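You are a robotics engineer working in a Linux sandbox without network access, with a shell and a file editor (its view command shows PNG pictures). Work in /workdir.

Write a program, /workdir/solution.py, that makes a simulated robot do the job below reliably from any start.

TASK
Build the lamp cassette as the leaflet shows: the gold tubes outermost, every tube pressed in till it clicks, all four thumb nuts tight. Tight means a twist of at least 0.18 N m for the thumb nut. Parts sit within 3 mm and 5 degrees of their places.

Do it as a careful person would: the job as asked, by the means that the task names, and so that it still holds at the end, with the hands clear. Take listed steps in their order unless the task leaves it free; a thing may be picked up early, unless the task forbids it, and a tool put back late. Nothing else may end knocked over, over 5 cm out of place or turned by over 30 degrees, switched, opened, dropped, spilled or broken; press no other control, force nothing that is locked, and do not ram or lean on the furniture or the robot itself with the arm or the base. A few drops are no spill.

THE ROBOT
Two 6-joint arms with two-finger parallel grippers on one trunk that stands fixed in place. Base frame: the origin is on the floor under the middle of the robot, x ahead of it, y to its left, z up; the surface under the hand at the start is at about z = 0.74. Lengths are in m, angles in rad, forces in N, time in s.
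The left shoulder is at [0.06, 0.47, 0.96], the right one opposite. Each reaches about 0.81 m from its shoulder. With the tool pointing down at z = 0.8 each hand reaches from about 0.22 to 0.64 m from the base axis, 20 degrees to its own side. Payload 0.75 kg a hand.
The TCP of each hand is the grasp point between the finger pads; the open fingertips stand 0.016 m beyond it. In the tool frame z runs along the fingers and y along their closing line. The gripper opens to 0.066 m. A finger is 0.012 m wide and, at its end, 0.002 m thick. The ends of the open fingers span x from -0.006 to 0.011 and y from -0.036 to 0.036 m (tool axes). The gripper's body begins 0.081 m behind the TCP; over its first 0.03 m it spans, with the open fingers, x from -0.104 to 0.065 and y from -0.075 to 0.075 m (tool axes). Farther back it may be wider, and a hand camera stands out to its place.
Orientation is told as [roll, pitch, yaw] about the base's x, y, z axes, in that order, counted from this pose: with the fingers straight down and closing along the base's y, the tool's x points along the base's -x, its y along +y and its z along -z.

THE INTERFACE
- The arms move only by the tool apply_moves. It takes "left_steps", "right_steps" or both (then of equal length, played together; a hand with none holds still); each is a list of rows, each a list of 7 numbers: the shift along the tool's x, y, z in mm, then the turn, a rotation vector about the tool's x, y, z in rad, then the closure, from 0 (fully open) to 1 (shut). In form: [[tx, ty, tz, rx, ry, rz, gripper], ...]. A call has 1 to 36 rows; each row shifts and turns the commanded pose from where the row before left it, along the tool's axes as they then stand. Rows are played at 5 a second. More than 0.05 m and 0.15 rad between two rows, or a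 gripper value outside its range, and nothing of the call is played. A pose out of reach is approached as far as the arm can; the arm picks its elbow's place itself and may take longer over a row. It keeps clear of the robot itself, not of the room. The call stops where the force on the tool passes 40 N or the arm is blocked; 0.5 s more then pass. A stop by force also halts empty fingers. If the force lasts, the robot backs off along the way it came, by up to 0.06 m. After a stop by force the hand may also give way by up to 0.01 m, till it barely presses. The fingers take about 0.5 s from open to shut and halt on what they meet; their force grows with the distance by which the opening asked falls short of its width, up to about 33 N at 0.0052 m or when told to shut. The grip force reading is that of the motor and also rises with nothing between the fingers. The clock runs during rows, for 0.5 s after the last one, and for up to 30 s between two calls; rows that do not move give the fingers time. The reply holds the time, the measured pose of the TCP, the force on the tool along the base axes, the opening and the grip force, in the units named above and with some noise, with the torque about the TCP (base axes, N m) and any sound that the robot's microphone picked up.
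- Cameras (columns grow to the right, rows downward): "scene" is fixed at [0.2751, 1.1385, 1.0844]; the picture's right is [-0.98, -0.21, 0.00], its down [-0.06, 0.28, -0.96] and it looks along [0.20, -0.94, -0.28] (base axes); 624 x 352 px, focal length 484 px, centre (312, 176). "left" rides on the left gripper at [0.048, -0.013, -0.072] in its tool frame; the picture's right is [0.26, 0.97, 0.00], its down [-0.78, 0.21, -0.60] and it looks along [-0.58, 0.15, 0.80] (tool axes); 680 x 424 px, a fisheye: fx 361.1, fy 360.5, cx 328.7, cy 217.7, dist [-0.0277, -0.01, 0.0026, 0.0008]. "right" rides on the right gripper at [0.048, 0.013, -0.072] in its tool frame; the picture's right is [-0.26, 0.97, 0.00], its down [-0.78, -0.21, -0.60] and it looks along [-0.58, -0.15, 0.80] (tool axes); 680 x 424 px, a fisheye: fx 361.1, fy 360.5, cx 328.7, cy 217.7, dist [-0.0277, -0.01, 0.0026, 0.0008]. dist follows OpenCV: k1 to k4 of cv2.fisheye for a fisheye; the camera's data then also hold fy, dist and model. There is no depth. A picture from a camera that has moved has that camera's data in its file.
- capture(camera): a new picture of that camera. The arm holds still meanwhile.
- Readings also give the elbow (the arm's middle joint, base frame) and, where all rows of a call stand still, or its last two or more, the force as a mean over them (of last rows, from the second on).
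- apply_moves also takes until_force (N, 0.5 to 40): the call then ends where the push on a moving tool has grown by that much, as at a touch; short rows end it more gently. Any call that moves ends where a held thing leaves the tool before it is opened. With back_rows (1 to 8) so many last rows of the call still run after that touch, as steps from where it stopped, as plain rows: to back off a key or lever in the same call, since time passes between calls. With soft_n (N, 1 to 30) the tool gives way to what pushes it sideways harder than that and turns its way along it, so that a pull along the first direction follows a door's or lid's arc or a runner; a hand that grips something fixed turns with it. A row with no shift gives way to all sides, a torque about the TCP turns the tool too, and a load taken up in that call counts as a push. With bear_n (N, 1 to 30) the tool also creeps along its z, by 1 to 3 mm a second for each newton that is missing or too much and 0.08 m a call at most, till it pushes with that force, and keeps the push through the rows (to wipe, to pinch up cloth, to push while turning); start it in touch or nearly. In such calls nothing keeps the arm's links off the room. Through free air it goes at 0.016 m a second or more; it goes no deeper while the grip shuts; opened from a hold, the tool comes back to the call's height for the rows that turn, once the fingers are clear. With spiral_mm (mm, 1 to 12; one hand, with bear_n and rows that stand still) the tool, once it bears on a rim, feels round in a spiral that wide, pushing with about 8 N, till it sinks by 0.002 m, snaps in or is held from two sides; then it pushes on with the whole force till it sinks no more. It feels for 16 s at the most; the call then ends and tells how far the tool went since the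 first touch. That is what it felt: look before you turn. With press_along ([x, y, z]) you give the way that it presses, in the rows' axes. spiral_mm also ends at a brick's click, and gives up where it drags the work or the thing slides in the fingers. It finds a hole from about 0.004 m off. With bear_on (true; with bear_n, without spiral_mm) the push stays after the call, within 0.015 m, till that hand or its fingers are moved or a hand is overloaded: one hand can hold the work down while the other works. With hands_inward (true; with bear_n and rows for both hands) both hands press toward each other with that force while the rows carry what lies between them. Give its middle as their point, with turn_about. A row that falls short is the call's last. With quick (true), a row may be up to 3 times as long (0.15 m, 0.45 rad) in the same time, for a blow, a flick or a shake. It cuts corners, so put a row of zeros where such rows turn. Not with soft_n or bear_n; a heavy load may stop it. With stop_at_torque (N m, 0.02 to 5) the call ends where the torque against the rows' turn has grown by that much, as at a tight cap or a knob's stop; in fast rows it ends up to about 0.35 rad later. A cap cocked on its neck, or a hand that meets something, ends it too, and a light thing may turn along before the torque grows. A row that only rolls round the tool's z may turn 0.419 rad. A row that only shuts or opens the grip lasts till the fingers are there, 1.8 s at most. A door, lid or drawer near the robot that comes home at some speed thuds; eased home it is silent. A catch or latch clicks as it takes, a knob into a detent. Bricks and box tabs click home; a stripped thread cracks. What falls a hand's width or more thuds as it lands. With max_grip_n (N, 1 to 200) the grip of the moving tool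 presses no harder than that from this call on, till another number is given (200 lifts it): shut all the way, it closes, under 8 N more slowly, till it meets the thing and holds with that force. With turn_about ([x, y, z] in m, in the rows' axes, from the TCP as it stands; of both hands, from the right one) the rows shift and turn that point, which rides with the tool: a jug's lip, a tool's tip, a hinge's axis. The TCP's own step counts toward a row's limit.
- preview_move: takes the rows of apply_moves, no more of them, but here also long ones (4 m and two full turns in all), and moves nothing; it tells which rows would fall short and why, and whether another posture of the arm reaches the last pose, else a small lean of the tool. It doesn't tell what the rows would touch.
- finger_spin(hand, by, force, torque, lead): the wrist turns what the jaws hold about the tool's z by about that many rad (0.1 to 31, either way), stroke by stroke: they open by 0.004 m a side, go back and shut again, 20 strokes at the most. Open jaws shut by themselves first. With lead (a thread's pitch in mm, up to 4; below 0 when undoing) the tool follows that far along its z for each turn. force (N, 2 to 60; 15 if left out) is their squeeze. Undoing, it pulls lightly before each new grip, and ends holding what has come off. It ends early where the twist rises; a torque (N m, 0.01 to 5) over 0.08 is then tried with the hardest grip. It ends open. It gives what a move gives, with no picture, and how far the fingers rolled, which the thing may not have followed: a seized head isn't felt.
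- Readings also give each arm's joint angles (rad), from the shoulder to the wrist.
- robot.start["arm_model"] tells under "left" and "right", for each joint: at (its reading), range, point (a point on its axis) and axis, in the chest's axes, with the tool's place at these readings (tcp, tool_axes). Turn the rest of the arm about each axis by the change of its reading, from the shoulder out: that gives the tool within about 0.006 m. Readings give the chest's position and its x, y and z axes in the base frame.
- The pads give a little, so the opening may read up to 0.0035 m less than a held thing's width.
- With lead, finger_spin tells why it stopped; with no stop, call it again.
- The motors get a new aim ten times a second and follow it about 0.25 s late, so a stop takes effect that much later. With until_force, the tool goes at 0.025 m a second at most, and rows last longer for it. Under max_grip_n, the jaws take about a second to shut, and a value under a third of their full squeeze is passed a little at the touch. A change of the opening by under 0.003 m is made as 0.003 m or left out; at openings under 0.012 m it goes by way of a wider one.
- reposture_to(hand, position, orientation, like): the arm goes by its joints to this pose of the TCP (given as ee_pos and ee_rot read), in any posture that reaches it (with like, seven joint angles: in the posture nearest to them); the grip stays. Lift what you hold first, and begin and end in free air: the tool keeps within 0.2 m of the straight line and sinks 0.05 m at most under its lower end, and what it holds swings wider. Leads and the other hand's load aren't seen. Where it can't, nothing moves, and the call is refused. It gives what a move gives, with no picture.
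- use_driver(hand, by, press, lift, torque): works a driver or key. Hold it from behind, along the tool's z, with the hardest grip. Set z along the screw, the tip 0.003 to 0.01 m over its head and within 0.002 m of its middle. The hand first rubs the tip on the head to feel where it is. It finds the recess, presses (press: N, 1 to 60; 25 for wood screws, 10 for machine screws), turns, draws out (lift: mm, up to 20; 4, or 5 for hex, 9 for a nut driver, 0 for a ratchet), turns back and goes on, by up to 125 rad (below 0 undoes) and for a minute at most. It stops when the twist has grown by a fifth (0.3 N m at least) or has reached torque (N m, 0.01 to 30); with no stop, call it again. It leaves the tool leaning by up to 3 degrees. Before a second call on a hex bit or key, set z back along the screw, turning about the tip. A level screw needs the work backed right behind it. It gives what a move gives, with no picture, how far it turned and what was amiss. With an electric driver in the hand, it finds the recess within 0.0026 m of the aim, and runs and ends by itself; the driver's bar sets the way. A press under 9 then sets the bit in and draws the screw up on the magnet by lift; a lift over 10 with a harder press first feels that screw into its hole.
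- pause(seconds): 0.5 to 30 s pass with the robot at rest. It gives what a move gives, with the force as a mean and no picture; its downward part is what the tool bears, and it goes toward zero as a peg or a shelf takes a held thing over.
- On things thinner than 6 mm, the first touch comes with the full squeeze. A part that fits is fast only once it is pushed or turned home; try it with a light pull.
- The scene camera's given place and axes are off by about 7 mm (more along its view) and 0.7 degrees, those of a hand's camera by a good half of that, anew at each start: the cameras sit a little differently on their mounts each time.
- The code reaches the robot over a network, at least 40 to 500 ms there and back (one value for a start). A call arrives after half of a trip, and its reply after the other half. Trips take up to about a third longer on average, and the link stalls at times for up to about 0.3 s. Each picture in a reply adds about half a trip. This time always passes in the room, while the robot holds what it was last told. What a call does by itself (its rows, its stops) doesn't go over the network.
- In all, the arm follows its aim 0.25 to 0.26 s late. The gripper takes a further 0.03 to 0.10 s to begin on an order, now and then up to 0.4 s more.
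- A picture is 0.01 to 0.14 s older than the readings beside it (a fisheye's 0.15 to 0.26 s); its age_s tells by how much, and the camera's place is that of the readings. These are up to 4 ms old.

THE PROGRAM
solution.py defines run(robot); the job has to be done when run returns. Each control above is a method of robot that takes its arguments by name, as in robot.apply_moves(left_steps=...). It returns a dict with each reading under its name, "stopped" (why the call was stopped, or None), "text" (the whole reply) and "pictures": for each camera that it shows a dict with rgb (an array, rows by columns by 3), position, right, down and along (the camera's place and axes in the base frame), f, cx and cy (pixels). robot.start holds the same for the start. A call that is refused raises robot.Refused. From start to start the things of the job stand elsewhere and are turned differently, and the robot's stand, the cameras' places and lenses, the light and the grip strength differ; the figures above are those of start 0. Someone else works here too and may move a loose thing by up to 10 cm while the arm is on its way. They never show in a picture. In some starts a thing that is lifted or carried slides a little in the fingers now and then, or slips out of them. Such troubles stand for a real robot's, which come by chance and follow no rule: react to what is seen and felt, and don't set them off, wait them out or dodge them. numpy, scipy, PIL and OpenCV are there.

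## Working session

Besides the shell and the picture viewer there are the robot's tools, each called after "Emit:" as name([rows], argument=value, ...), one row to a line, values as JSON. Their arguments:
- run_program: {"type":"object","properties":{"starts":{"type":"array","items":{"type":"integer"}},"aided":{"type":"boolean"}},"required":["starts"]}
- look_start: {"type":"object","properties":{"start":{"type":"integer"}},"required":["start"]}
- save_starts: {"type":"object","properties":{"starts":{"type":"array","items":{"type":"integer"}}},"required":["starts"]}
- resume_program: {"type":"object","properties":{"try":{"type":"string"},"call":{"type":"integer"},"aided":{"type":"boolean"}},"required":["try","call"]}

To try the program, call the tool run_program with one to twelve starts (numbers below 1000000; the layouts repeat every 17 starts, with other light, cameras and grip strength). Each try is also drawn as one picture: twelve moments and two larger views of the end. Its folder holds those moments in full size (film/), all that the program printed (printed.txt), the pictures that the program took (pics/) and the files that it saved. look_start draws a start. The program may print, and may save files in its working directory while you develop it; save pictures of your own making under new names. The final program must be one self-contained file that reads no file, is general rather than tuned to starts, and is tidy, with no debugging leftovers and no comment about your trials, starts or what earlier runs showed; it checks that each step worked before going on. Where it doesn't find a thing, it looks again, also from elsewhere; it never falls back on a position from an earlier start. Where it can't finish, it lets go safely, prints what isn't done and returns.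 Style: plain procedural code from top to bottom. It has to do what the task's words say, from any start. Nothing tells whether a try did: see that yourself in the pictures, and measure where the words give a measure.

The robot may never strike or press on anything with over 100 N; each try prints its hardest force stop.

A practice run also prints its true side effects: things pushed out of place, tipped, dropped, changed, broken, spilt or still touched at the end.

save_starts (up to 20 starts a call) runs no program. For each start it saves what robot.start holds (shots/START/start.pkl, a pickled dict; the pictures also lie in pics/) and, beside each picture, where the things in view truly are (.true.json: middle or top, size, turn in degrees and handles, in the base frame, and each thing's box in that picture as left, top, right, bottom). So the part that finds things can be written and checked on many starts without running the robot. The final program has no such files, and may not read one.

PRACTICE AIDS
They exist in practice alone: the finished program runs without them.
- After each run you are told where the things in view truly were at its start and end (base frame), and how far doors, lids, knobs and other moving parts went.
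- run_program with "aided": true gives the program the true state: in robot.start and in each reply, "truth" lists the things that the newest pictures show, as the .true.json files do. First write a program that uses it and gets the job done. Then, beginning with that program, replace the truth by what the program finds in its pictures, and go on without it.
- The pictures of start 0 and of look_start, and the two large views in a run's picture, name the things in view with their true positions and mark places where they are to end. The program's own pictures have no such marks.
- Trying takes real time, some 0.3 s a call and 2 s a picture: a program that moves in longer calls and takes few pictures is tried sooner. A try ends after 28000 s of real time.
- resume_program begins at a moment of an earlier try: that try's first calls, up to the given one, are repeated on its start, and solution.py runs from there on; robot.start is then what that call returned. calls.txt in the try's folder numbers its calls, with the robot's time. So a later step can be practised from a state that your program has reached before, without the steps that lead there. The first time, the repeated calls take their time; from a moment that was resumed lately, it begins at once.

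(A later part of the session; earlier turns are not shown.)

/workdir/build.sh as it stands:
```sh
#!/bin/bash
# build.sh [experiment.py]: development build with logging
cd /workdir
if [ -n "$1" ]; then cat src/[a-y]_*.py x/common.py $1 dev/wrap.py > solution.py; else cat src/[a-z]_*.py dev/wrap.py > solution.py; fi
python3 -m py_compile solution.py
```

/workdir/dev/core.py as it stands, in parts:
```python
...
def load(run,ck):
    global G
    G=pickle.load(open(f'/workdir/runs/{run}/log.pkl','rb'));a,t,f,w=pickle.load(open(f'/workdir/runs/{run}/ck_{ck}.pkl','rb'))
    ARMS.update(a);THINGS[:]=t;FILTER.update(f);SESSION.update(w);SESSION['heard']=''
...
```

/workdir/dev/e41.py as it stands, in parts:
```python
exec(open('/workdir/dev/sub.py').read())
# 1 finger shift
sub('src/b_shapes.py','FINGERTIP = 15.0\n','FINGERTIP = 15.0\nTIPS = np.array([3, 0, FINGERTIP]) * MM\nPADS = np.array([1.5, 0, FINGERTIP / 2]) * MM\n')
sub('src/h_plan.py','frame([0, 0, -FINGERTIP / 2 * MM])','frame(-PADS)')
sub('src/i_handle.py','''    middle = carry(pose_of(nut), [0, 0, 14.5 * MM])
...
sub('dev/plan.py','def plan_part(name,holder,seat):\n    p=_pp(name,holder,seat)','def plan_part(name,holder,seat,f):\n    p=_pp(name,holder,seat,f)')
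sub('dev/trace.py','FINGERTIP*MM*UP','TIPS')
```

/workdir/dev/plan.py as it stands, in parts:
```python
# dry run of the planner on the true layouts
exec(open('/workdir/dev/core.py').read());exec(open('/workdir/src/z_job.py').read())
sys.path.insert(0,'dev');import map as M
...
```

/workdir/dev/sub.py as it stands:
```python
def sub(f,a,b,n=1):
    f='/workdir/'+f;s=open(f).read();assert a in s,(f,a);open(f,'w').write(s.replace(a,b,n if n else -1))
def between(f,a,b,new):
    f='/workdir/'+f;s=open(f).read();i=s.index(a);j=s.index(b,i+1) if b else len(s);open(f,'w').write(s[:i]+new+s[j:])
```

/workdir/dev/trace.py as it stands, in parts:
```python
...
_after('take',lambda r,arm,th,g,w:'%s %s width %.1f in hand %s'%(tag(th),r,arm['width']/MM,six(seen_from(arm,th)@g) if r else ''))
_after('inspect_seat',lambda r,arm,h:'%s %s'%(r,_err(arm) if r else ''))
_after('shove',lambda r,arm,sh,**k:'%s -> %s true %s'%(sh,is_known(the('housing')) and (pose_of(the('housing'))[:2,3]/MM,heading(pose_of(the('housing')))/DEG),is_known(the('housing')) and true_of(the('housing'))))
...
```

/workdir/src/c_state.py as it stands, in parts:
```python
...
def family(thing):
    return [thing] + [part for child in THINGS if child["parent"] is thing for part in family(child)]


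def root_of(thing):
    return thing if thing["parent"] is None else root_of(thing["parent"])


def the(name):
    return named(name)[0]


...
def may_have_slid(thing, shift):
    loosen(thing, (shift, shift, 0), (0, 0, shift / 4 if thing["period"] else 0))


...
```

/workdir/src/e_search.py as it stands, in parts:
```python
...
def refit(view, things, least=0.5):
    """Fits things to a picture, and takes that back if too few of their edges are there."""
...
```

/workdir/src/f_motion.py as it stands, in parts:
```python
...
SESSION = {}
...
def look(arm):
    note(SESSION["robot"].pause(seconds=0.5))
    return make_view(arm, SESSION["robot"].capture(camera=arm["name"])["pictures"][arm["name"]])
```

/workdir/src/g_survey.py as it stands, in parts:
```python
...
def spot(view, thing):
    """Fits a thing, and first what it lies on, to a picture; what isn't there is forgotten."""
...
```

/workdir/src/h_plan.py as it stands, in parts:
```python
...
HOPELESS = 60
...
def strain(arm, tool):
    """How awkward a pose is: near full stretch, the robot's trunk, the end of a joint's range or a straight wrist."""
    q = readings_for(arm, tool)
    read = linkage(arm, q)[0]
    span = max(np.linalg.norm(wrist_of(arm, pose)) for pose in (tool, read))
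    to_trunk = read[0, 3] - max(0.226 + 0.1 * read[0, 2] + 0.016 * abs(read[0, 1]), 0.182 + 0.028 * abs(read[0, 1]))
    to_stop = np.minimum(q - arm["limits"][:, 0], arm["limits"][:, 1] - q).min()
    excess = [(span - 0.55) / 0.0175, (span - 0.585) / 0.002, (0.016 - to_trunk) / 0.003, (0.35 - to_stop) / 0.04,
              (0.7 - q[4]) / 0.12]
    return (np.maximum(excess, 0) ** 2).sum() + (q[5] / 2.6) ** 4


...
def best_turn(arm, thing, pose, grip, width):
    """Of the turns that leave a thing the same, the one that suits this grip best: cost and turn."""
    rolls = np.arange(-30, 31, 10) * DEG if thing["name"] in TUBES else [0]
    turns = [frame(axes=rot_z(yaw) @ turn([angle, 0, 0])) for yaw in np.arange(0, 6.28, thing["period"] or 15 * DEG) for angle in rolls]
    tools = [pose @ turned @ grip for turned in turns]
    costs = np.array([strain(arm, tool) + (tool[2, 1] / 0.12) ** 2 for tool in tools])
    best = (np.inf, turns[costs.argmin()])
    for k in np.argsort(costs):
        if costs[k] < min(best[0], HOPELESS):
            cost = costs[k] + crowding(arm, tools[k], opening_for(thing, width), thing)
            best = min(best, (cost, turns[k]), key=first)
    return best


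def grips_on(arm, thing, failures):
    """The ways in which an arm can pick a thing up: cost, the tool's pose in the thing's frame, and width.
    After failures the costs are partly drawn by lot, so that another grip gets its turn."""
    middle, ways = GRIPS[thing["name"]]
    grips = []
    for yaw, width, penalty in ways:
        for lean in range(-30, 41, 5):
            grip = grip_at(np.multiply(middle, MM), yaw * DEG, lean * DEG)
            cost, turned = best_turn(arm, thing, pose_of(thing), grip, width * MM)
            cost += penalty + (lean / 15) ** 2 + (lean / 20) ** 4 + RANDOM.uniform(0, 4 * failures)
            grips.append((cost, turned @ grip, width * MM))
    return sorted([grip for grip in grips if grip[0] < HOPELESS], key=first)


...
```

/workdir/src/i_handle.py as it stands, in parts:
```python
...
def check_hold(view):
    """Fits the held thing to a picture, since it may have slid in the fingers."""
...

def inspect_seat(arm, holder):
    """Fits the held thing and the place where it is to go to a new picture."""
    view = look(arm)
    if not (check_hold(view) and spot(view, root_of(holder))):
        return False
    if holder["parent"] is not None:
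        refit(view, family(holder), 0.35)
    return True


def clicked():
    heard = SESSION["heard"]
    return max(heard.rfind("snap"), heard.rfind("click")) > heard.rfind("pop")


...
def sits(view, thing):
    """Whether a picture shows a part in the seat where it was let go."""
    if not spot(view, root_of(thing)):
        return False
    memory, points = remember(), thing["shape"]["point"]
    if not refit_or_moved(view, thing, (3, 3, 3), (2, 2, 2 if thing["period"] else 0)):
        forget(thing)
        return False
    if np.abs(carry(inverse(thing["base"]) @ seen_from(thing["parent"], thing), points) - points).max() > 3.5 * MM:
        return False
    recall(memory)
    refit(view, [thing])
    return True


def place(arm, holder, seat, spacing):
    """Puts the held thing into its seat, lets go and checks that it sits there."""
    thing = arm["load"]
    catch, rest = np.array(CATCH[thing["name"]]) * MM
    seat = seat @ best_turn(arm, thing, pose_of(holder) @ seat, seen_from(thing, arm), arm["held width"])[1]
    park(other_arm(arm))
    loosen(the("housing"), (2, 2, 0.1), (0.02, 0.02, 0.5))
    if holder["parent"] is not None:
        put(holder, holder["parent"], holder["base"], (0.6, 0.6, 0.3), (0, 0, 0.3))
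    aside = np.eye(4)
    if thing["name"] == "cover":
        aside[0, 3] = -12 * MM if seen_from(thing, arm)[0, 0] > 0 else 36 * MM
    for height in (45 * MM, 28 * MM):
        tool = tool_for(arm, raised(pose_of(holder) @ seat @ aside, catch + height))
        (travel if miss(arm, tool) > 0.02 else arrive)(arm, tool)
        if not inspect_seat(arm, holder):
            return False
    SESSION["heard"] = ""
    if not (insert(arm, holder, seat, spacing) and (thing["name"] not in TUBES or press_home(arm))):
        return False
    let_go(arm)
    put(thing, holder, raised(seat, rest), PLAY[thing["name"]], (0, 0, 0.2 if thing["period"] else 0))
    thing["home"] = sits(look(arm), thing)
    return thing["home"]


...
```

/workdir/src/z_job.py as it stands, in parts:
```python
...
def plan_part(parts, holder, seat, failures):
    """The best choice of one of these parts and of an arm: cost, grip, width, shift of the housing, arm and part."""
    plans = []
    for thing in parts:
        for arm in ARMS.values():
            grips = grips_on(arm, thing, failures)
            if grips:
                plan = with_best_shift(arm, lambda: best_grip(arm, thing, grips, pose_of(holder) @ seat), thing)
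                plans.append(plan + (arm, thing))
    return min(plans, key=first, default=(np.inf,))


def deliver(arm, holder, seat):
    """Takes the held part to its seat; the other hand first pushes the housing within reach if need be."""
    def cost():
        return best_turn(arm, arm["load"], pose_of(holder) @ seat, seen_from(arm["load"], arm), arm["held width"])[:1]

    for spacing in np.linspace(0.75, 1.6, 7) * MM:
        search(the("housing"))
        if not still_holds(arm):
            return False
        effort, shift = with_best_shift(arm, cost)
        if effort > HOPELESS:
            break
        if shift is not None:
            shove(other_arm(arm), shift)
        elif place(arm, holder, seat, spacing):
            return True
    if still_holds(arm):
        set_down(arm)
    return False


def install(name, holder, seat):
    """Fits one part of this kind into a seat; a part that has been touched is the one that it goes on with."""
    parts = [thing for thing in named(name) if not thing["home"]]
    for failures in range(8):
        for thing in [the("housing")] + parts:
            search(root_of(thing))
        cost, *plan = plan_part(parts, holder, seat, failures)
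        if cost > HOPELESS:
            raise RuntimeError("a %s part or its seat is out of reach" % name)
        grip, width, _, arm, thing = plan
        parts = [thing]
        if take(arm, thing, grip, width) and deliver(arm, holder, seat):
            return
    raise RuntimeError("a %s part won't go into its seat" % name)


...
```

```bash
cd /workdir && python3 - <<'EOF'
import pickle
R=pickle.load(open('runs/042_start117/trunk.pkl','rb'))
for r in R[:3]+R[12:15]+R[21:24]: print(r[:5],r[5][:330].replace('\n',' | '))
R=pickle.load(open('runs/041_start117/trunk.pkl','rb'))
import numpy as np
for z in (0.76,0.84):
  for y in (0.0,0.15,0.25,0.32,0.40,0.48):
    print(z,y,[np.round([r[4]*1000 for r in R if r[:3]==(y,z,l)]).tolist() for l in (-25,0,25)])
EOF
```

```text
(0.06, 0.76, 0, -180, nan) left hand would fall short: row 1, 2, 3, 4, 5, 6, 7, 8, 9, 10, 11, 12, 13, 14, 15, 16, 17, 18, 19, 20, 21, 22, 23, 24, 25, 26, 27, 28, 29, 30, 31, 32, 33, 34, 35 (row 1: the arm would meet the other arm; short by 0.038 m and 0.157 rad; no clear posture reaches the last pose from here)
(0.06, 0.76, 0, -90, nan) left hand would fall short: row 1, 2, 3, 4, 5, 6, 7, 8, 9, 10, 11, 12, 13, 14, 15, 16, 17, 18, 19, 20, 21, 22, 23, 24, 25, 26, 27, 28, 29, 30, 31, 32, 33, 34, 35 (row 1: the arm would meet the other arm; short by 0.037 m and 0.07 rad; no clear posture reaches the last pose from here)
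(0.06, 0.76, 0, 0, nan) left hand would fall short: row 1, 2, 3, 4, 5, 6, 7, 8, 9, 10, 11, 12, 13, 14, 15, 16, 17, 18, 19, 20, 21, 22, 23, 24, 25, 26, 27, 28, 29, 30, 31, 32, 33, 34, 35 (row 1: the arm would meet the other arm; short by 0.037 m and 0.0 rad; no clear posture reaches the last pose from here)
(0.06, 0.81, 0, -180, nan) left hand would fall short: row 1, 2, 3, 4, 5, 6, 7, 8, 9, 10, 11, 12, 13, 14, 15, 16, 17, 18, 19, 20, 21, 22, 23, 24, 25, 26, 27, 28, 29, 30, 31, 32, 33, 34, 35 (row 1: the arm would meet the other arm; short by 0.038 m and 0.157 rad; no clear posture reaches the last pose from here)
(0.06, 0.81, 0, -90, nan) left hand would fall short: row 1, 2, 3, 4, 5, 6, 7, 8, 9, 10, 11, 12, 13, 14, 15, 16, 17, 18, 19, 20, 21, 22, 23, 24, 25, 26, 27, 28, 29, 30, 31, 32, 33, 34, 35 (row 1: the arm would meet the other arm; short by 0.037 m and 0.07 rad; no clear posture reaches the last pose from here)
(0.06, 0.81, 0, 0, nan) left hand would fall short: row 1, 2, 3, 4, 5, 6, 7, 8, 9, 10, 11, 12, 13, 14, 15, 16, 17, 18, 19, 20, 21, 22, 23, 24, 25, 26, 27, 28, 29, 30, 31, 32, 33, 34, 35 (row 1: the arm would meet the other arm; short by 0.037 m and 0.0 rad; no clear posture reaches the last pose from here)
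(0.06, 0.86, 0, -180, nan) left hand would fall short: row 1, 2, 3, 4, 5, 6, 7, 8, 9, 10, 11, 12, 13, 14, 15, 16, 17, 18, 19, 20, 21, 22, 23, 24, 25, 26, 27, 28, 29, 30, 31, 32, 33, 34, 35 (row 1: the arm would meet the other arm; short by 0.038 m and 0.157 rad; another posture of the arm reaches the last pose)
(0.06, 0.86, 0, -90, nan) left hand would fall short: row 1, 2, 3, 4, 5, 6, 7, 8, 9, 10, 11, 12, 13, 14, 15, 16, 17, 18, 19, 20, 21, 22, 23, 24, 25, 26, 27, 28, 29, 30, 31, 32, 33, 34, 35 (row 1: the arm would meet the other arm; short by 0.037 m and 0.07 rad; another posture of the arm reaches the last pose)
(0.06, 0.86, 0, 0, nan) left hand would fall short: row 1, 2, 3, 4, 5, 6, 7, 8, 9, 10, 11, 12, 13, 14, 15, 16, 17, 18, 19, 20, 21, 22, 23, 24, 25, 26, 27, 28, 29, 30, 31, 32, 33, 34, 35 (row 1: the arm would meet the other arm; short by 0.037 m and 0.0 rad; another posture of the arm reaches the last pose)
0.76 0.0 [[nan, nan, nan, nan, nan, nan], [nan, nan, nan, nan, nan, nan], [nan, nan, nan, nan, nan, nan]]
0.76 0.15 [[270.0, 246.0, 214.0, 178.0, 214.0, 246.0], [234.0, 242.0, 230.0, 226.0, 230.0, 242.0], [214.0, 246.0, 258.0, 262.0, 258.0, 246.0]]
0.76 0.25 [[270.0, 246.0, 214.0, 178.0, 214.0, 246.0], [234.0, 242.0, 230.0, 226.0, 230.0, 242.0], [214.0, 246.0, nan, 262.0, 258.0, 246.0]]
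0.76 0.32 [[270.0, 246.0, 214.0, 178.0, 214.0, 246.0], [234.0, 242.0, 230.0, 226.0, 230.0, 242.0], [214.0, 246.0, nan, 262.0, 258.0, 246.0]]
0.76 0.4 [[270.0, 246.0, 214.0, 178.0, 214.0, 246.0], [234.0, 242.0, 230.0, 226.0, 230.0, 242.0], [214.0, 246.0, 258.0, nan, 258.0, 246.0]]
0.76 0.48 [[270.0, 246.0, 214.0, 182.0, 214.0, 246.0], [246.0, 242.0, 230.0, 226.0, 230.0, 242.0], [214.0, 246.0, 258.0, nan, 258.0, 246.0]]
0.84 0.0 [[nan, nan, nan, nan, nan, nan], [nan, nan, nan, nan, nan, nan], [nan, nan, nan, nan, nan, nan]]
0.84 0.15 [[198.0, 206.0, 206.0, 186.0, 206.0, 206.0], [198.0, 206.0, 202.0, 178.0, 202.0, 206.0], [202.0, 210.0, 202.0, 178.0, 202.0, 210.0]]
0.84 0.25 [[198.0, 206.0, 206.0, 186.0, 206.0, 206.0], [198.0, 206.0, 202.0, 178.0, 202.0, 206.0], [202.0, 210.0, 202.0, 178.0, 206.0, 210.0]]
0.84 0.32 [[198.0, 206.0, 206.0, 186.0, 206.0, 206.0], [198.0, 206.0, 202.0, 178.0, 202.0, 206.0], [202.0, 210.0, 206.0, 178.0, 206.0, 210.0]]
0.84 0.4 [[226.0, 210.0, 206.0, 186.0, 206.0, 222.0], [210.0, 210.0, 202.0, 182.0, 210.0, 210.0], [202.0, 218.0, 230.0, 214.0, 226.0, 210.0]]
0.84 0.48 [[246.0, 222.0, 206.0, 186.0, 206.0, 218.0], [214.0, 218.0, 214.0, 190.0, 218.0, 218.0], [202.0, 218.0, 230.0, 246.0, 234.0, 218.0]]
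```

```bash
cd /workdir && cat > dev/e42.py <<'EOF'
exec(open('/workdir/dev/sub.py').read())
between('src/h_plan.py','    to_trunk = ','    to_stop =','''    body = 0.226 + 0.1 * read[0, 2] + 0.016 * abs(read[0, 1]) - 0.8 * max(read[2, 3] - 0.77, 0)
    to_trunk = read[0, 3] - max(body, 0.182 + 0.04 * abs(read[0, 1]))
''')
sub('src/h_plan.py','''            best = min(best, (cost, turns[k]), key=first)
''','''            best = min(best, (cost if cost < HOPELESS else np.inf, turns[k]), key=first)
''')
sub('src/h_plan.py','if grip[0] < HOPELESS]','if np.isfinite(grip[0])]')
sub('src/z_job.py','''    """The best choice of one of these parts and of an arm: cost, grip, width, shift of the housing, arm and part."""''',
'''    """The best choice of one of these parts and of an arm: cost, grip, width, shift of the housing, arm and part.
    As a last resort a part is only picked up, to be put down where it can be taken better."""''')
sub('src/z_job.py','''                plans.append(plan + (arm, thing))
''','''                plans += [plan + (arm, thing), (grips[0][0] + HOPELESS, *grips[0][1:], None, arm, thing)]
''')
sub('src/z_job.py','if effort > HOPELESS:','if np.isinf(effort):')
sub('src/z_job.py','''        if cost > HOPELESS:
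            raise RuntimeError("a %s part or its seat is out of reach" % name)''','''        if np.isinf(cost):
            raise RuntimeError("a %s part is out of reach" % name)''')
EOF
python3 dev/e42.py && ./build.sh && (python3 dev/plan.py 0 1 2 3 4 5 6 7 8 > /tmp/pa.txt 2>&1 & python3 dev/plan.py 9 10 11 12 13 14 15 16 > /tmp/pb.txt 2>&1; wait; cat /tmp/pa.txt /tmp/pb.txt | sed 's/r[LR]:[0-3]\/[-0-9]*\/11 //g'); grep -n "def insert" -A26 src/i_handle.py | head -5
```

```text
0: [aside [0.45 0.45]] [aside [0.3  0.35]] [shove l 126 -> [0.36 0.05]] gL:0/0/11 gL:3/10/11 gR:3/15/38 cL:3/-15/52 cR:0/5/52 nL:9/25/25 nL:0/-5/25 nL:1/-10/25 nL:1/-10/25 TL:0 TL:0 TL:0 [shove l 75 -> [ 0.36 -0.02]] TR:0  6s
1: [aside [0.37 0.46]] [shove l 126 -> [0.41 0.11]] gL:1/5/11 gL:5/-15/11 gR:13/15/11 [shove l 105 -> [0.4 0. ]] cL:0/0/52 cR:0/0/52 nL:0/5/25 nL:0/-5/25 nL:5/20/25 nL:17/20/25 [shove r 120 -> [0.41 0.12]] TL:0 TL:0 TL:0 [shove l 120 -> [0.4 0. ]] TR:0  7s
2: [aside [0.29 0.42]] [shove l 73 -> [0.36 0.06]] gL:0/0/11 gL:1/10/11 gR:3/20/11 cL:0/0/52 cR:1/-10/52 nL:0/-5/25 nL:1/-10/25 nL:1/-10/25 nL:8/25/25 TL:0 TL:0 TR:0 TR:3  6s
3: [shove l 85 -> [0.38 0.1 ]] gL:0/0/11 gL:0/5/11 gR:12/10/11 [shove l 90 -> [0.38 0.01]] cL:0/0/52 cR:1/5/52 nL:0/-5/25 nL:0/-5/25 nL:3/20/25 nL:64/35/25 [shove r 60 -> [0.38 0.07]] TL:0 TL:0 TR:0 [shove l 45 -> [0.38 0.03]] TR:0  6s
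4: [shove l 93 -> [0.41 0.17]] gL:0/5/11 gL:2/0/11 gR:52/35/11 [shove l 90 -> [0.4  0.08]] cL:0/0/52 cR:1/0/52 nL:0/0/25 nL:0/5/25 nL:0/-5/25 nL:11/30/25 TL:0 TL:0 TL:0 [shove l 30 -> [0.39 0.05]] TR:0  6s
5: [aside [0.27 0.34]] [shove l 83 -> [0.36 0.04]] gL:0/0/11 gL:1/10/11 gR:2/15/11 cL:1/10/52 cR:1/5/52 nL:0/-5/25 nL:0/5/25 nL:2/-15/25 nL:14/-20/25 [shove r 45 -> [0.36 0.08]] TL:0 TL:0 TR:0 [shove l 60 -> [0.36 0.02]] TR:0  6s
6: [aside [0.33 0.53]] [shove l 105 -> [0.38 0.04]] gL:0/0/11 gL:4/15/11 gR:3/20/11 cL:0/0/52 cR:0/0/52 nL:0/-5/25 nL:1/-10/25 nL:1/-10/25 nL:18/30/25 TL:0 TL:0 TR:0 TR:0  6s
7: [aside [0.32 0.55]] [aside [0.27 0.42]] [shove l 83 -> [0.36 0.1 ]] gL:0/0/11 gL:0/0/11 gR:12/10/11 [shove l 90 -> [0.36 0.01]] cL:0/0/52 cR:1/-10/52 nL:1/-10/25 nL:1/-15/25 nL:4/-20/25 nL:17/25/25 [shove r 60 -> [0.36 0.07]] TL:0 TL:0 TR:0 [shove l 45 -> [0.36 0.03]] TR:0  6s
8: [aside [0.3  0.29]] [aside [0.3  0.36]] [shove l 86 -> [0.36 0.08]] gL:0/0/11 gL:0/0/11 gR:10/-25/11 cL:0/-5/52 cR:2/0/52 nL:0/-5/25 nL:1/-10/25 nL:1/-10/25 nL:5/20/25 TL:0 TL:0 TR:0 [shove l 75 -> [0.37 0.01]] TR:0  6s
9: [aside [0.34 0.54]] [shove l 122 -> [0.39 0.1 ]] gL:1/10/11 gL:1/5/11 gR:13/5/11 [shove l 120 -> [ 0.39 -0.02]] cR:12/-15/52 [shove l 60 -> [ 0.39 -0.08]] cL:10/0/52 [shove r 45 -> [ 0.39 -0.03]] nL:16/20/25 [shove r 150 -> [0.39 0.12]] nL:0/-5/25 nL:1/-10/25 nL:1/-10/25 TL:0 TL:0 TL:0 [shove l 180 -> [ 0.39 -0.06]] TR:0  10s
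10: [shove l 76 -> [0.41 0.1 ]] gL:2/0/11 gL:10/5/11 gR:15/20/11 [shove l 75 -> [0.41 0.02]] cL:0/0/52 cR:7/-10/52 nL:0/-5/25 nL:0/-5/25 nL:4/20/25 nL:16/20/25 [shove r 105 -> [0.4  0.13]] TL:0 TL:0 TL:0 [shove l 135 -> [ 0.41 -0.01]] TR:0  7s
11: [shove l 124 -> [0.37 0.08]] gL:0/5/11 gL:1/5/11 gR:8/25/38 cL:2/-15/52 cR:11/0/52 [shove l 75 -> [0.34 0.01]] nL:16/25/25 [shove r 75 -> [0.37 0.08]] nL:1/-5/25 nL:1/-10/25 nL:1/-10/25 TL:0 TR:0 TL:2 [shove l 30 -> [0.36 0.05]] TR:0  8s
12: [shove l 111 -> [0.41 0.15]] gL:1/5/11 gL:3/5/11 gR:32/30/38 [shove l 150 -> [0.44 0.  ]] cL:0/0/52 cR:1/0/52 nL:0/5/25 nL:0/-5/25 nL:12/-10/25 [shove r 105 -> [0.42 0.11]] nL:10/25/25 TL:0 TL:0 TR:0 [shove l 270 -> [ 0.47 -0.16]] TR:1  7s
13: [aside [0.35 0.45]] [shove l 122 -> [0.36 0.02]] gL:0/0/11 gL:3/10/11 gR:1/10/11 cL:0/0/52 cR:0/0/52 nL:0/-5/25 nL:1/-10/25 nL:4/20/25 nL:20/30/25 [shove r 30 -> [0.36 0.05]] TL:0 TL:0 TR:0 TR:5  6s
14: [aside [0.37 0.28]] [aside [0.37 0.35]] [shove l 101 -> [0.42 0.09]] gL:3/10/11 gL:3/5/11 gR:12/5/11 [shove l 120 -> [ 0.41 -0.03]] cL:15/-10/52 [shove r 150 -> [0.42 0.12]] cR:17/20/52 [shove l 75 -> [0.41 0.04]] nL:17/25/25 [shove r 75 -> [0.42 0.12]] nL:0/-5/25 nL:0/-5/25 nL:0/-5/25 TL:0 TL:0 TL:0 [shove l 195 -> [ 0.41 -0.08]] TR:0  9s
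15: [shove l 35 -> [0.36 0.15]] gL:0/0/11 gL:0/0/11 gR:13/5/11 [shove l 150 -> [0.36 0.  ]] cR:11/-10/52 [shove l 60 -> [ 0.36 -0.06]] cL:1/5/52 nL:15/15/25 [shove r 165 -> [0.36 0.11]] nL:2/-15/25 nL:3/-20/25 nL:4/-20/25 TL:0 TR:0 TL:0 [shove r 60 -> [0.36 0.17]] TL:2  9s
16: [shove l 39 -> [0.36 0.07]] gL:2/-15/11 gL:0/0/11 gR:9/20/38 cL:3/5/52 cR:9/0/52 [shove l 30 -> [0.36 0.04]] nL:11/30/25 nL:1/-10/25 nL:1/-15/25 nL:1/-15/25 TL:0 TL:0 TL:0 [shove l 60 -> [ 0.36 -0.02]] TR:0  7s
111:def insert(arm, holder, seat, spacing):
112-    """Brings the held thing down onto its seat; where it catches, it tries again a little to the side."""
113-    thing = arm["load"]
114-    catch, rest = np.array(CATCH[thing["name"]]) * MM
115-
```

```bash
cd /workdir && cat > dev/e43.py <<'EOF'
exec(open('/workdir/dev/sub.py').read())
between('src/i_handle.py','def inspect_seat(','def clicked','''def track_housing(view):
    """Fits the housing to a close picture, which may show too little of it to tell whether it is there."""
    may_have_slid(the("housing"), 1)
    refit(view, family(the("housing")))


def inspect_seat(arm, holder, close=True):
    """Fits the held thing and the place where it is to go to a new picture."""
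    view = look(arm)
    if not check_hold(view):
        return False
    if close:
        track_housing(view)
    elif not spot(view, the("housing")):
        return False
    if holder["parent"] is not None:
        refit(view, family(holder), 0.35)
    return True


''')
sub('src/i_handle.py','''    if not spot(view, root_of(thing)):
        return False
    memory, points''','''    track_housing(view)
    memory, points''')
sub('src/i_handle.py','''        if not inspect_seat(arm, holder):
            return False
    SESSION''','''        if not inspect_seat(arm, holder, close=False):
            return False
    SESSION''')
sub('dev/trace.py',"lambda r,arm,h:'%s %s'","lambda r,arm,h,**k:'%s %s'")
EOF
python3 dev/e43.py && ./build.sh
```

```text
(no output)
```

Emit:
run_program(starts=[102,104,107,108,109,110,111,115,116,117,118], aided=true)

```text
start 102: the program ran to its end; ended at 1685 s after 1136 calls; force stops 0; side effects: none; picture: runs/043_start102/film.png
truly, at the start (base frame, m): cassette housing middle [0.486, 0.05, 0.771], turned 180.0 degrees; wire guard middle [0.435, -0.2, 0.753], turned -107.0 degrees; end cover middle [0.608, 0.547, 0.75], turned 36.0 degrees; end cover middle [0.589, -0.47, 0.75], turned 101.0 degrees; gold quartz tube middle [0.411, 0.292, 0.761], turned -94.0 degrees; ruby quartz tube middle [0.377, 0.295, 0.761], turned -94.0 degrees; ruby quartz tube middle [0.445, 0.29, 0.761], turned -94.0 degrees; ruby quartz tube middle [0.546, 0.283, 0.761], turned -94.0 degrees; ruby quartz tube middle [0.478, 0.288, 0.761], turned -94.0 degrees; gold quartz tube middle [0.512, 0.286, 0.761], turned -94.0 degrees; thumb nut middle [0.324, 0.428, 0.749], turned -133.0 degrees; thumb nut middle [0.308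, 0.189, 0.749], turned 96.0 degrees; thumb nut middle [0.285, 0.055, 0.749], turned -25.0 degrees; thumb nut middle [0.302, 0.271, 0.749], turned 18.0 degrees; lamp cradle middle [0.463, 0.289, 0.749], turned -94.0 degrees
truly, at the end (base frame, m): cassette housing middle [0.357, -0.015, 0.771], turned -178.0 degrees; wire guard middle [0.357, -0.014, 0.793], turned -178.0 degrees; end cover middle [0.455, -0.012, 0.795], turned 2.0 degrees; end cover middle [0.259, -0.019, 0.795], turned -179.0 degrees; gold quartz tube middle [0.359, -0.1, 0.768], turned 2.0 degrees; ruby quartz tube middle [0.358, -0.066, 0.768], turned 2.0 degrees; ruby quartz tube middle [0.357, -0.032, 0.768], turned 2.0 degrees; ruby quartz tube middle [0.355, 0.036, 0.768], turned 2.0 degrees; ruby quartz tube middle [0.356, 0.002, 0.768], turned 2.0 degrees; gold quartz tube middle [0.354, 0.07, 0.768], turned 2.0 degrees; thumb nut middle [0.249, -0.098, 0.797], turned 166.0 degrees; thumb nut middle [0.244, 0.062, 0.797], turned 1.0 degrees; thumb nut middle [0.469, -0.092, 0.797], turned -22.0 degrees; thumb nut middle [0.464, 0.068, 0.797], turned 21.0 degrees; lamp cradle middle [0.459, 0.289, 0.749], turned -94.0 degrees
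0.354 q -2.18
[1020 t=1485] tighten True (array([12.3 , 79.82,  2.36]), ([0.464, 0.152, 0.797], 29.0, 0))
[1020 t=1485] checkpoint 20
[1020 t=1485] ===== tighten_nut ['nut10']
[1020 t=1485] plan_twist cost 11.1 [-0.   -0.09 -0.  ] right
   <1024> housing0 0.83 [-0.2 -1.  -1.6]
[1028 t=1505] stroke left True [-2.8, 20.5, 6.9] tips z 22.9 lean 24
   <1033> housing0 0.82 [-1.7  1.2  0.3]
[1037 t=1519] stroke left True [-0.7, 21.5, 5.5] tips z 22.1 lean 20
   <1042> housing0 0.90 [ 2.4  2.  -2.2] | cradle1 0.71 [ 0.8 -0.3  0.5] | cradle1 0.71 [-0.3 -0.2  1.2] | cradle1 0.70 [ 2.4 10.   6.6] | cradle1 0.71 [ -3.4 -10.5  -4.2] | cradle1 0.31 [-3.9  3.7 10.5] | cradle1 0.55 [ 4.8  7.7 -4. ] | cradle1 0.71 [-4.1  4.7 -9.2] | cradle1 0.70 [-1.  14.9 -3.9] | cradle1 0.71 [ -7.4  -5.6 -14.4] | cradle1 0.47 [-5.5 -5.3 -7.1] | cradle1 0.56 [  1.4  12.5 -14.7] | cradle1 0.70 [ 3.1 -5.2 11.6] | cradle1 0.69 [ 5.8  5.  17. ] | cradle1 0.71 [  0.2 -15.5   6.2] | cradle1 0.67 [ 8.5 15.3 22.5] | cradle1 0.55 [8.1 3.  6.6] | cradle1 0.37 [-14.5  20.4   1.3] | cradle1 0.71 [ -4.5   3.8 -10.4] | cradle1 0.16 [ 2.6 -9.1  9.4] | cradle1 0.13 [ 6.3  1.6 -2.2] | cradle1 0.07 [ 0.1 19.9  8.5] | cradle1 0.43 [-8.  18.5 -3. ]
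[1042 t=1531] shove [-0.   -0.09 -0.  ] -> (array([363.83, -19.75]), np.float64(1.3821978972840554)) true ([0.357, -0.014, 0.771], -178.0, 0)
[1042 t=1531] plan_twist cost 0.6 None right
   <1046> finger 0.92 [-0.  0. -0.] | housing0 0.81 [1.3 2.8 0. ] | nut10 0.96 [-0.   0.2 -0.1]
   <1050> housing0 0.80 [-0.7 -0.1 -0.1] | nut10 0.96 [ 0.   0.1 -0.1]
   <1060> housing0 0.81 [-0.3  0.1  0.2] | nut10 0.96 [0.  0.1 0.5]
   <1068> housing0 0.81 [-0.1 -0.2 -0.2] | nut10 0.96 [0.1 0.1 0.6]
   <1078> housing0 0.80 [-0.2  0.1  0. ] | nut10 0.95 [-0.   0.   0.9]
   <1088> housing0 0.81 [-0.1 -0.2 -0.2] | nut10 0.94 [0.1 0.  0.7]
   <1098> housing0 0.80 [-0.1  0.  -0.1] | nut10 0.92 [0.1 0.  0.8]
   <1106> housing0 0.80 [-0.1  0.   0. ] | nut10 0.90 [0.1 0.  0.8]
   <1114> housing0 0.80 [-0.2 -0.1 -0.1] | nut10 0.90 [0.2 0.  0.7]
   [1118 t=1659 apply_moves] stopped in row 4 (right hand): the torque grew by the amount asked; the commanded pose is now the measured one
   <1124> housing0 0.81 [0.1 0.4 0.1] | nut10 0.90 [-0.1 -0.   0.3]
[1129 t=1671] twists_on 0.004 q -2.45
[1133 t=1675] twists_on 0.400 q -2.33
[1135 t=1678] tighten True (array([ 12.42, -80.31,   2.35]), ([0.469, -0.091, 0.797], -21.0, 0))
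The lamp cassette is built.
calls 1137 pictures 186 real 1766 cpu 61

start 104: the program ran to its end; ended at 1602 s after 1184 calls; force stops 0; side effects: none; picture: runs/043_start104/film.png
truly, at the start (base frame, m): cassette housing middle [0.433, 0.06, 0.771], turned -92.0 degrees; wire guard middle [0.491, -0.219, 0.753], turned -90.0 degrees; end cover middle [0.497, 0.533, 0.75], turned 87.0 degrees; end cover middle [0.364, -0.375, 0.75], turned -83.0 degrees; gold quartz tube middle [0.396, 0.311, 0.761], turned -89.0 degrees; ruby quartz tube middle [0.362, 0.31, 0.761], turned -89.0 degrees; ruby quartz tube middle [0.43, 0.311, 0.761], turned -89.0 degrees; ruby quartz tube middle [0.532, 0.313, 0.761], turned -89.0 degrees; ruby quartz tube middle [0.464, 0.312, 0.761], turned -89.0 degrees; gold quartz tube middle [0.498, 0.312, 0.761], turned -89.0 degrees; thumb nut middle [0.246, 0.365, 0.749], turned 153.0 degrees; thumb nut middle [0.248, 0.17, 0.749], turned -133.0 degrees; thumb nut middle [0.404, 0.446, 0.749], turned 170.0 degrees; thumb nut middle [0.265, 0.254, 0.749], turned 79.0 degrees; lamp cradle middle [0.449, 0.311, 0.749], turned -89.0 degrees; cassette leaflet middle [0.74, 0.038, 0.873], turned -85.0 degrees
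truly, at the end (base frame, m): cassette housing middle [0.369, 0.06, 0.771], turned -90.0 degrees; wire guard middle [0.369, 0.061, 0.793], turned -90.0 degrees; end cover middle [0.369, 0.158, 0.795], turned 90.0 degrees; end cover middle [0.37, -0.037, 0.795], turned -90.0 degrees; gold quartz tube middle [0.454, 0.06, 0.768], turned 90.0 degrees; ruby quartz tube middle [0.42, 0.06, 0.768], turned 91.0 degrees; ruby quartz tube middle [0.318, 0.06, 0.768], turned -90.0 degrees; ruby quartz tube middle [0.386, 0.06, 0.768], turned -90.0 degrees; ruby quartz tube middle [0.352, 0.06, 0.768], turned -90.0 degrees; gold quartz tube middle [0.284, 0.06, 0.768], turned -90.0 degrees; thumb nut middle [0.449, -0.05, 0.797], turned -89.0 degrees; thumb nut middle [0.289, -0.05, 0.797], turned 72.0 degrees; thumb nut middle [0.448, 0.17, 0.797], turned 120.0 degrees; thumb nut middle [0.288, 0.17, 0.797], turned 81.0 degrees; lamp cradle middle [0.447, 0.312, 0.749], turned -89.0 degrees
8, -79.72,   3.76]), ([0.448, 0.17, 0.797], 121.0, 0))
[980 t=1292] checkpoint 19
[980 t=1292] ===== tighten_nut ['nut8']
[980 t=1292] plan_twist cost 0.0 None right
   <985> finger 0.79 [0. 0. 0.] | housing0 0.95 [ -3.  -10.2   0.2] | nut8 0.92 [-0.   0.2  0.1]
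   <989> housing0 0.93 [-0.1 -0.4  0.1] | nut8 0.93 [ 0.   0.1 -0. ]
   <999> housing0 0.93 [ 0.2 -0.  -0.3] | nut8 0.93 [-0.1  0.   0.4]
   <1009> housing0 0.93 [ 0.1 -0.3  0.4] | nut8 0.93 [-0.1 -0.   0.8]
   <1017> housing0 0.91 [0.1 0.  0.1] | nut8 0.93 [-0.2 -0.1  0.9]
   <1027> housing0 0.91 [-0.2 -0.   0.2] | nut8 0.92 [-0.  -0.   0.7]
   <1037> housing0 0.89 [ 0.  -0.3 -0.3] | nut8 0.88 [-0.1 -0.   0.8]
   <1047> housing0 0.88 [ 0.2 -0.   0.2] | nut8 0.87 [ 0.  -0.   0.8]
   <1057> housing0 0.88 [-0.2  0.   0.4] | nut8 0.88 [-0.1 -0.   1.1]
   [1061 t=1426 apply_moves] stopped in row 3 (right hand): the torque grew by the amount asked; the commanded pose is now the measured one
   <1067> housing0 0.90 [-0.5  0.2 -0.1] | nut8 0.88 [0.1 0.  0.2]
[1072 t=1437] twists_on 0.018 q -2.45
[1076 t=1442] twists_on 0.296 q -2.32
[1079 t=1445] twists_on 0.213 q -2.17
[1082 t=1448] twists_on 0.377 q -2.05
[1084 t=1450] tighten True (array([ 12.58, -80.66,   3.23]), ([0.289, -0.05, 0.797], 73.0, 0))
[1084 t=1450] checkpoint 20
[1084 t=1450] ===== tighten_nut ['nut10']
[1084 t=1450] plan_twist cost 6.5 None right
   <1088> finger 0.98 [-0. -0.  0.] | housing0 0.77 [-0.3  0.7  1.3] | nut10 0.95 [ 0.1  0.3 -0.4]
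   <1092> housing0 0.79 [ 0.5 -0.4  0.2] | nut10 0.93 [ 0.4  0.3 -0.6]
   <1102> housing0 0.81 [ 0.2 -0.1  0. ] | nut10 0.92 [-0.   0.1  0.2]
   <1112> housing0 0.81 [-0.1  0.1  0.3] | nut10 0.94 [-0.2  0.   0.6]
   <1122> housing0 0.81 [ 0.  -0.1 -0.3] | nut10 0.93 [-0.2  0.   0.7]
   <1132> housing0 0.81 [-0.1 -0.3  0.2] | nut10 0.94 [-0.1  0.1  0.7]
   <1140> housing0 0.79 [-0.1 -0.3 -0.2] | nut10 0.89 [-0.1  0.1  0.7]
   <1150> housing0 0.79 [-0.5  0.3  1.2] | nut10 0.88 [-0.   0.1  0.8]
   <1160> housing0 0.78 [ 0.2 -0.3 -1. ] | nut10 0.88 [-0.1  0.2  0.6]
   [1164 t=1574 apply_moves] stopped in row 3 (right hand): the torque grew by the amount asked; the commanded pose is now the measured one
   <1170> housing0 0.79 [ 0.2 -0.1 -0.3] | nut10 0.87 [0.1 0.1 0. ]
[1177 t=1588] twists_on 0.002 q -2.45
[1181 t=1592] twists_on 0.387 q -2.32
[1183 t=1594] tighten True (array([13.31, 80.15,  4.51]), ([0.449, -0.05, 0.797], -88.0, 0))
The lamp cassette is built.
calls 1185 pictures 183 real 1738 cpu 58

start 107: the program ran to its end; ended at 1488 s after 1138 calls; force stops 0; side effects: none; picture: runs/043_start107/film.png
truly, at the start (base frame, m): cassette housing middle [0.443, 0.047, 0.771], turned -85.0 degrees; wire guard middle [0.437, -0.186, 0.753], turned -90.0 degrees; end cover middle [0.346, 0.548, 0.75], turned 77.0 degrees; end cover middle [0.382, -0.434, 0.75], turned -60.0 degrees; gold quartz tube middle [0.388, 0.323, 0.761], turned -85.0 degrees; ruby quartz tube middle [0.354, 0.32, 0.761], turned -85.0 degrees; ruby quartz tube middle [0.421, 0.325, 0.761], turned -85.0 degrees; ruby quartz tube middle [0.523, 0.333, 0.761], turned -85.0 degrees; ruby quartz tube middle [0.455, 0.328, 0.761], turned -85.0 degrees; gold quartz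 tube middle [0.489, 0.331, 0.761], turned -85.0 degrees; thumb nut middle [0.597, 0.342, 0.749], turned 3.0 degrees; thumb nut middle [0.245, 0.406, 0.749], turned -158.0 degrees; thumb nut middle [0.259, 0.202, 0.749], turned 56.0 degrees; thumb nut middle [0.265, 0.043, 0.749], turned -96.0 degrees; lamp cradle middle [0.44, 0.327, 0.749], turned -85.0 degrees
truly, at the end (base frame, m): cassette housing middle [0.364, 0.014, 0.771], turned -83.0 degrees; wire guard middle [0.363, 0.015, 0.793], turned -83.0 degrees; end cover middle [0.351, 0.11, 0.795], turned 97.0 degrees; end cover middle [0.376, -0.084, 0.795], turned -83.0 degrees; gold quartz tube middle [0.449, 0.025, 0.768], turned 97.0 degrees; ruby quartz tube middle [0.415, 0.021, 0.768], turned 97.0 degrees; ruby quartz tube middle [0.314, 0.008, 0.768], turned -83.0 degrees; ruby quartz tube middle [0.381, 0.016, 0.768], turned -83.0 degrees; ruby quartz tube middle [0.347, 0.012, 0.768], turned -83.0 degrees; gold quartz tube middle [0.28, 0.004, 0.768], turned -83.0 degrees; thumb nut middle [0.271, 0.114, 0.797], turned -87.0 degrees; thumb nut middle [0.457, -0.085, 0.797], turned -12.0 degrees; thumb nut middle [0.43, 0.133, 0.797], turned 61.0 degrees; thumb nut middle [0.298, -0.105, 0.797], turned 111.0 degrees; lamp cradle middle [0.432, 0.327, 0.749], turned -85.0 degrees
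 0.030 q -2.45
[1018 t=1302] twists_on 0.216 q -2.32
[1021 t=1304] twists_on 0.328 q -2.17
[1023 t=1307] tighten True (array([ 11.22, -80.45,   3.76]), ([0.291, -0.047, 0.797], 126.0, 0))
[1023 t=1307] checkpoint 20
[1023 t=1307] ===== tighten_nut ['nut7']
[1023 t=1307] plan_twist cost 10.2 [0.06 0.   0.  ] right
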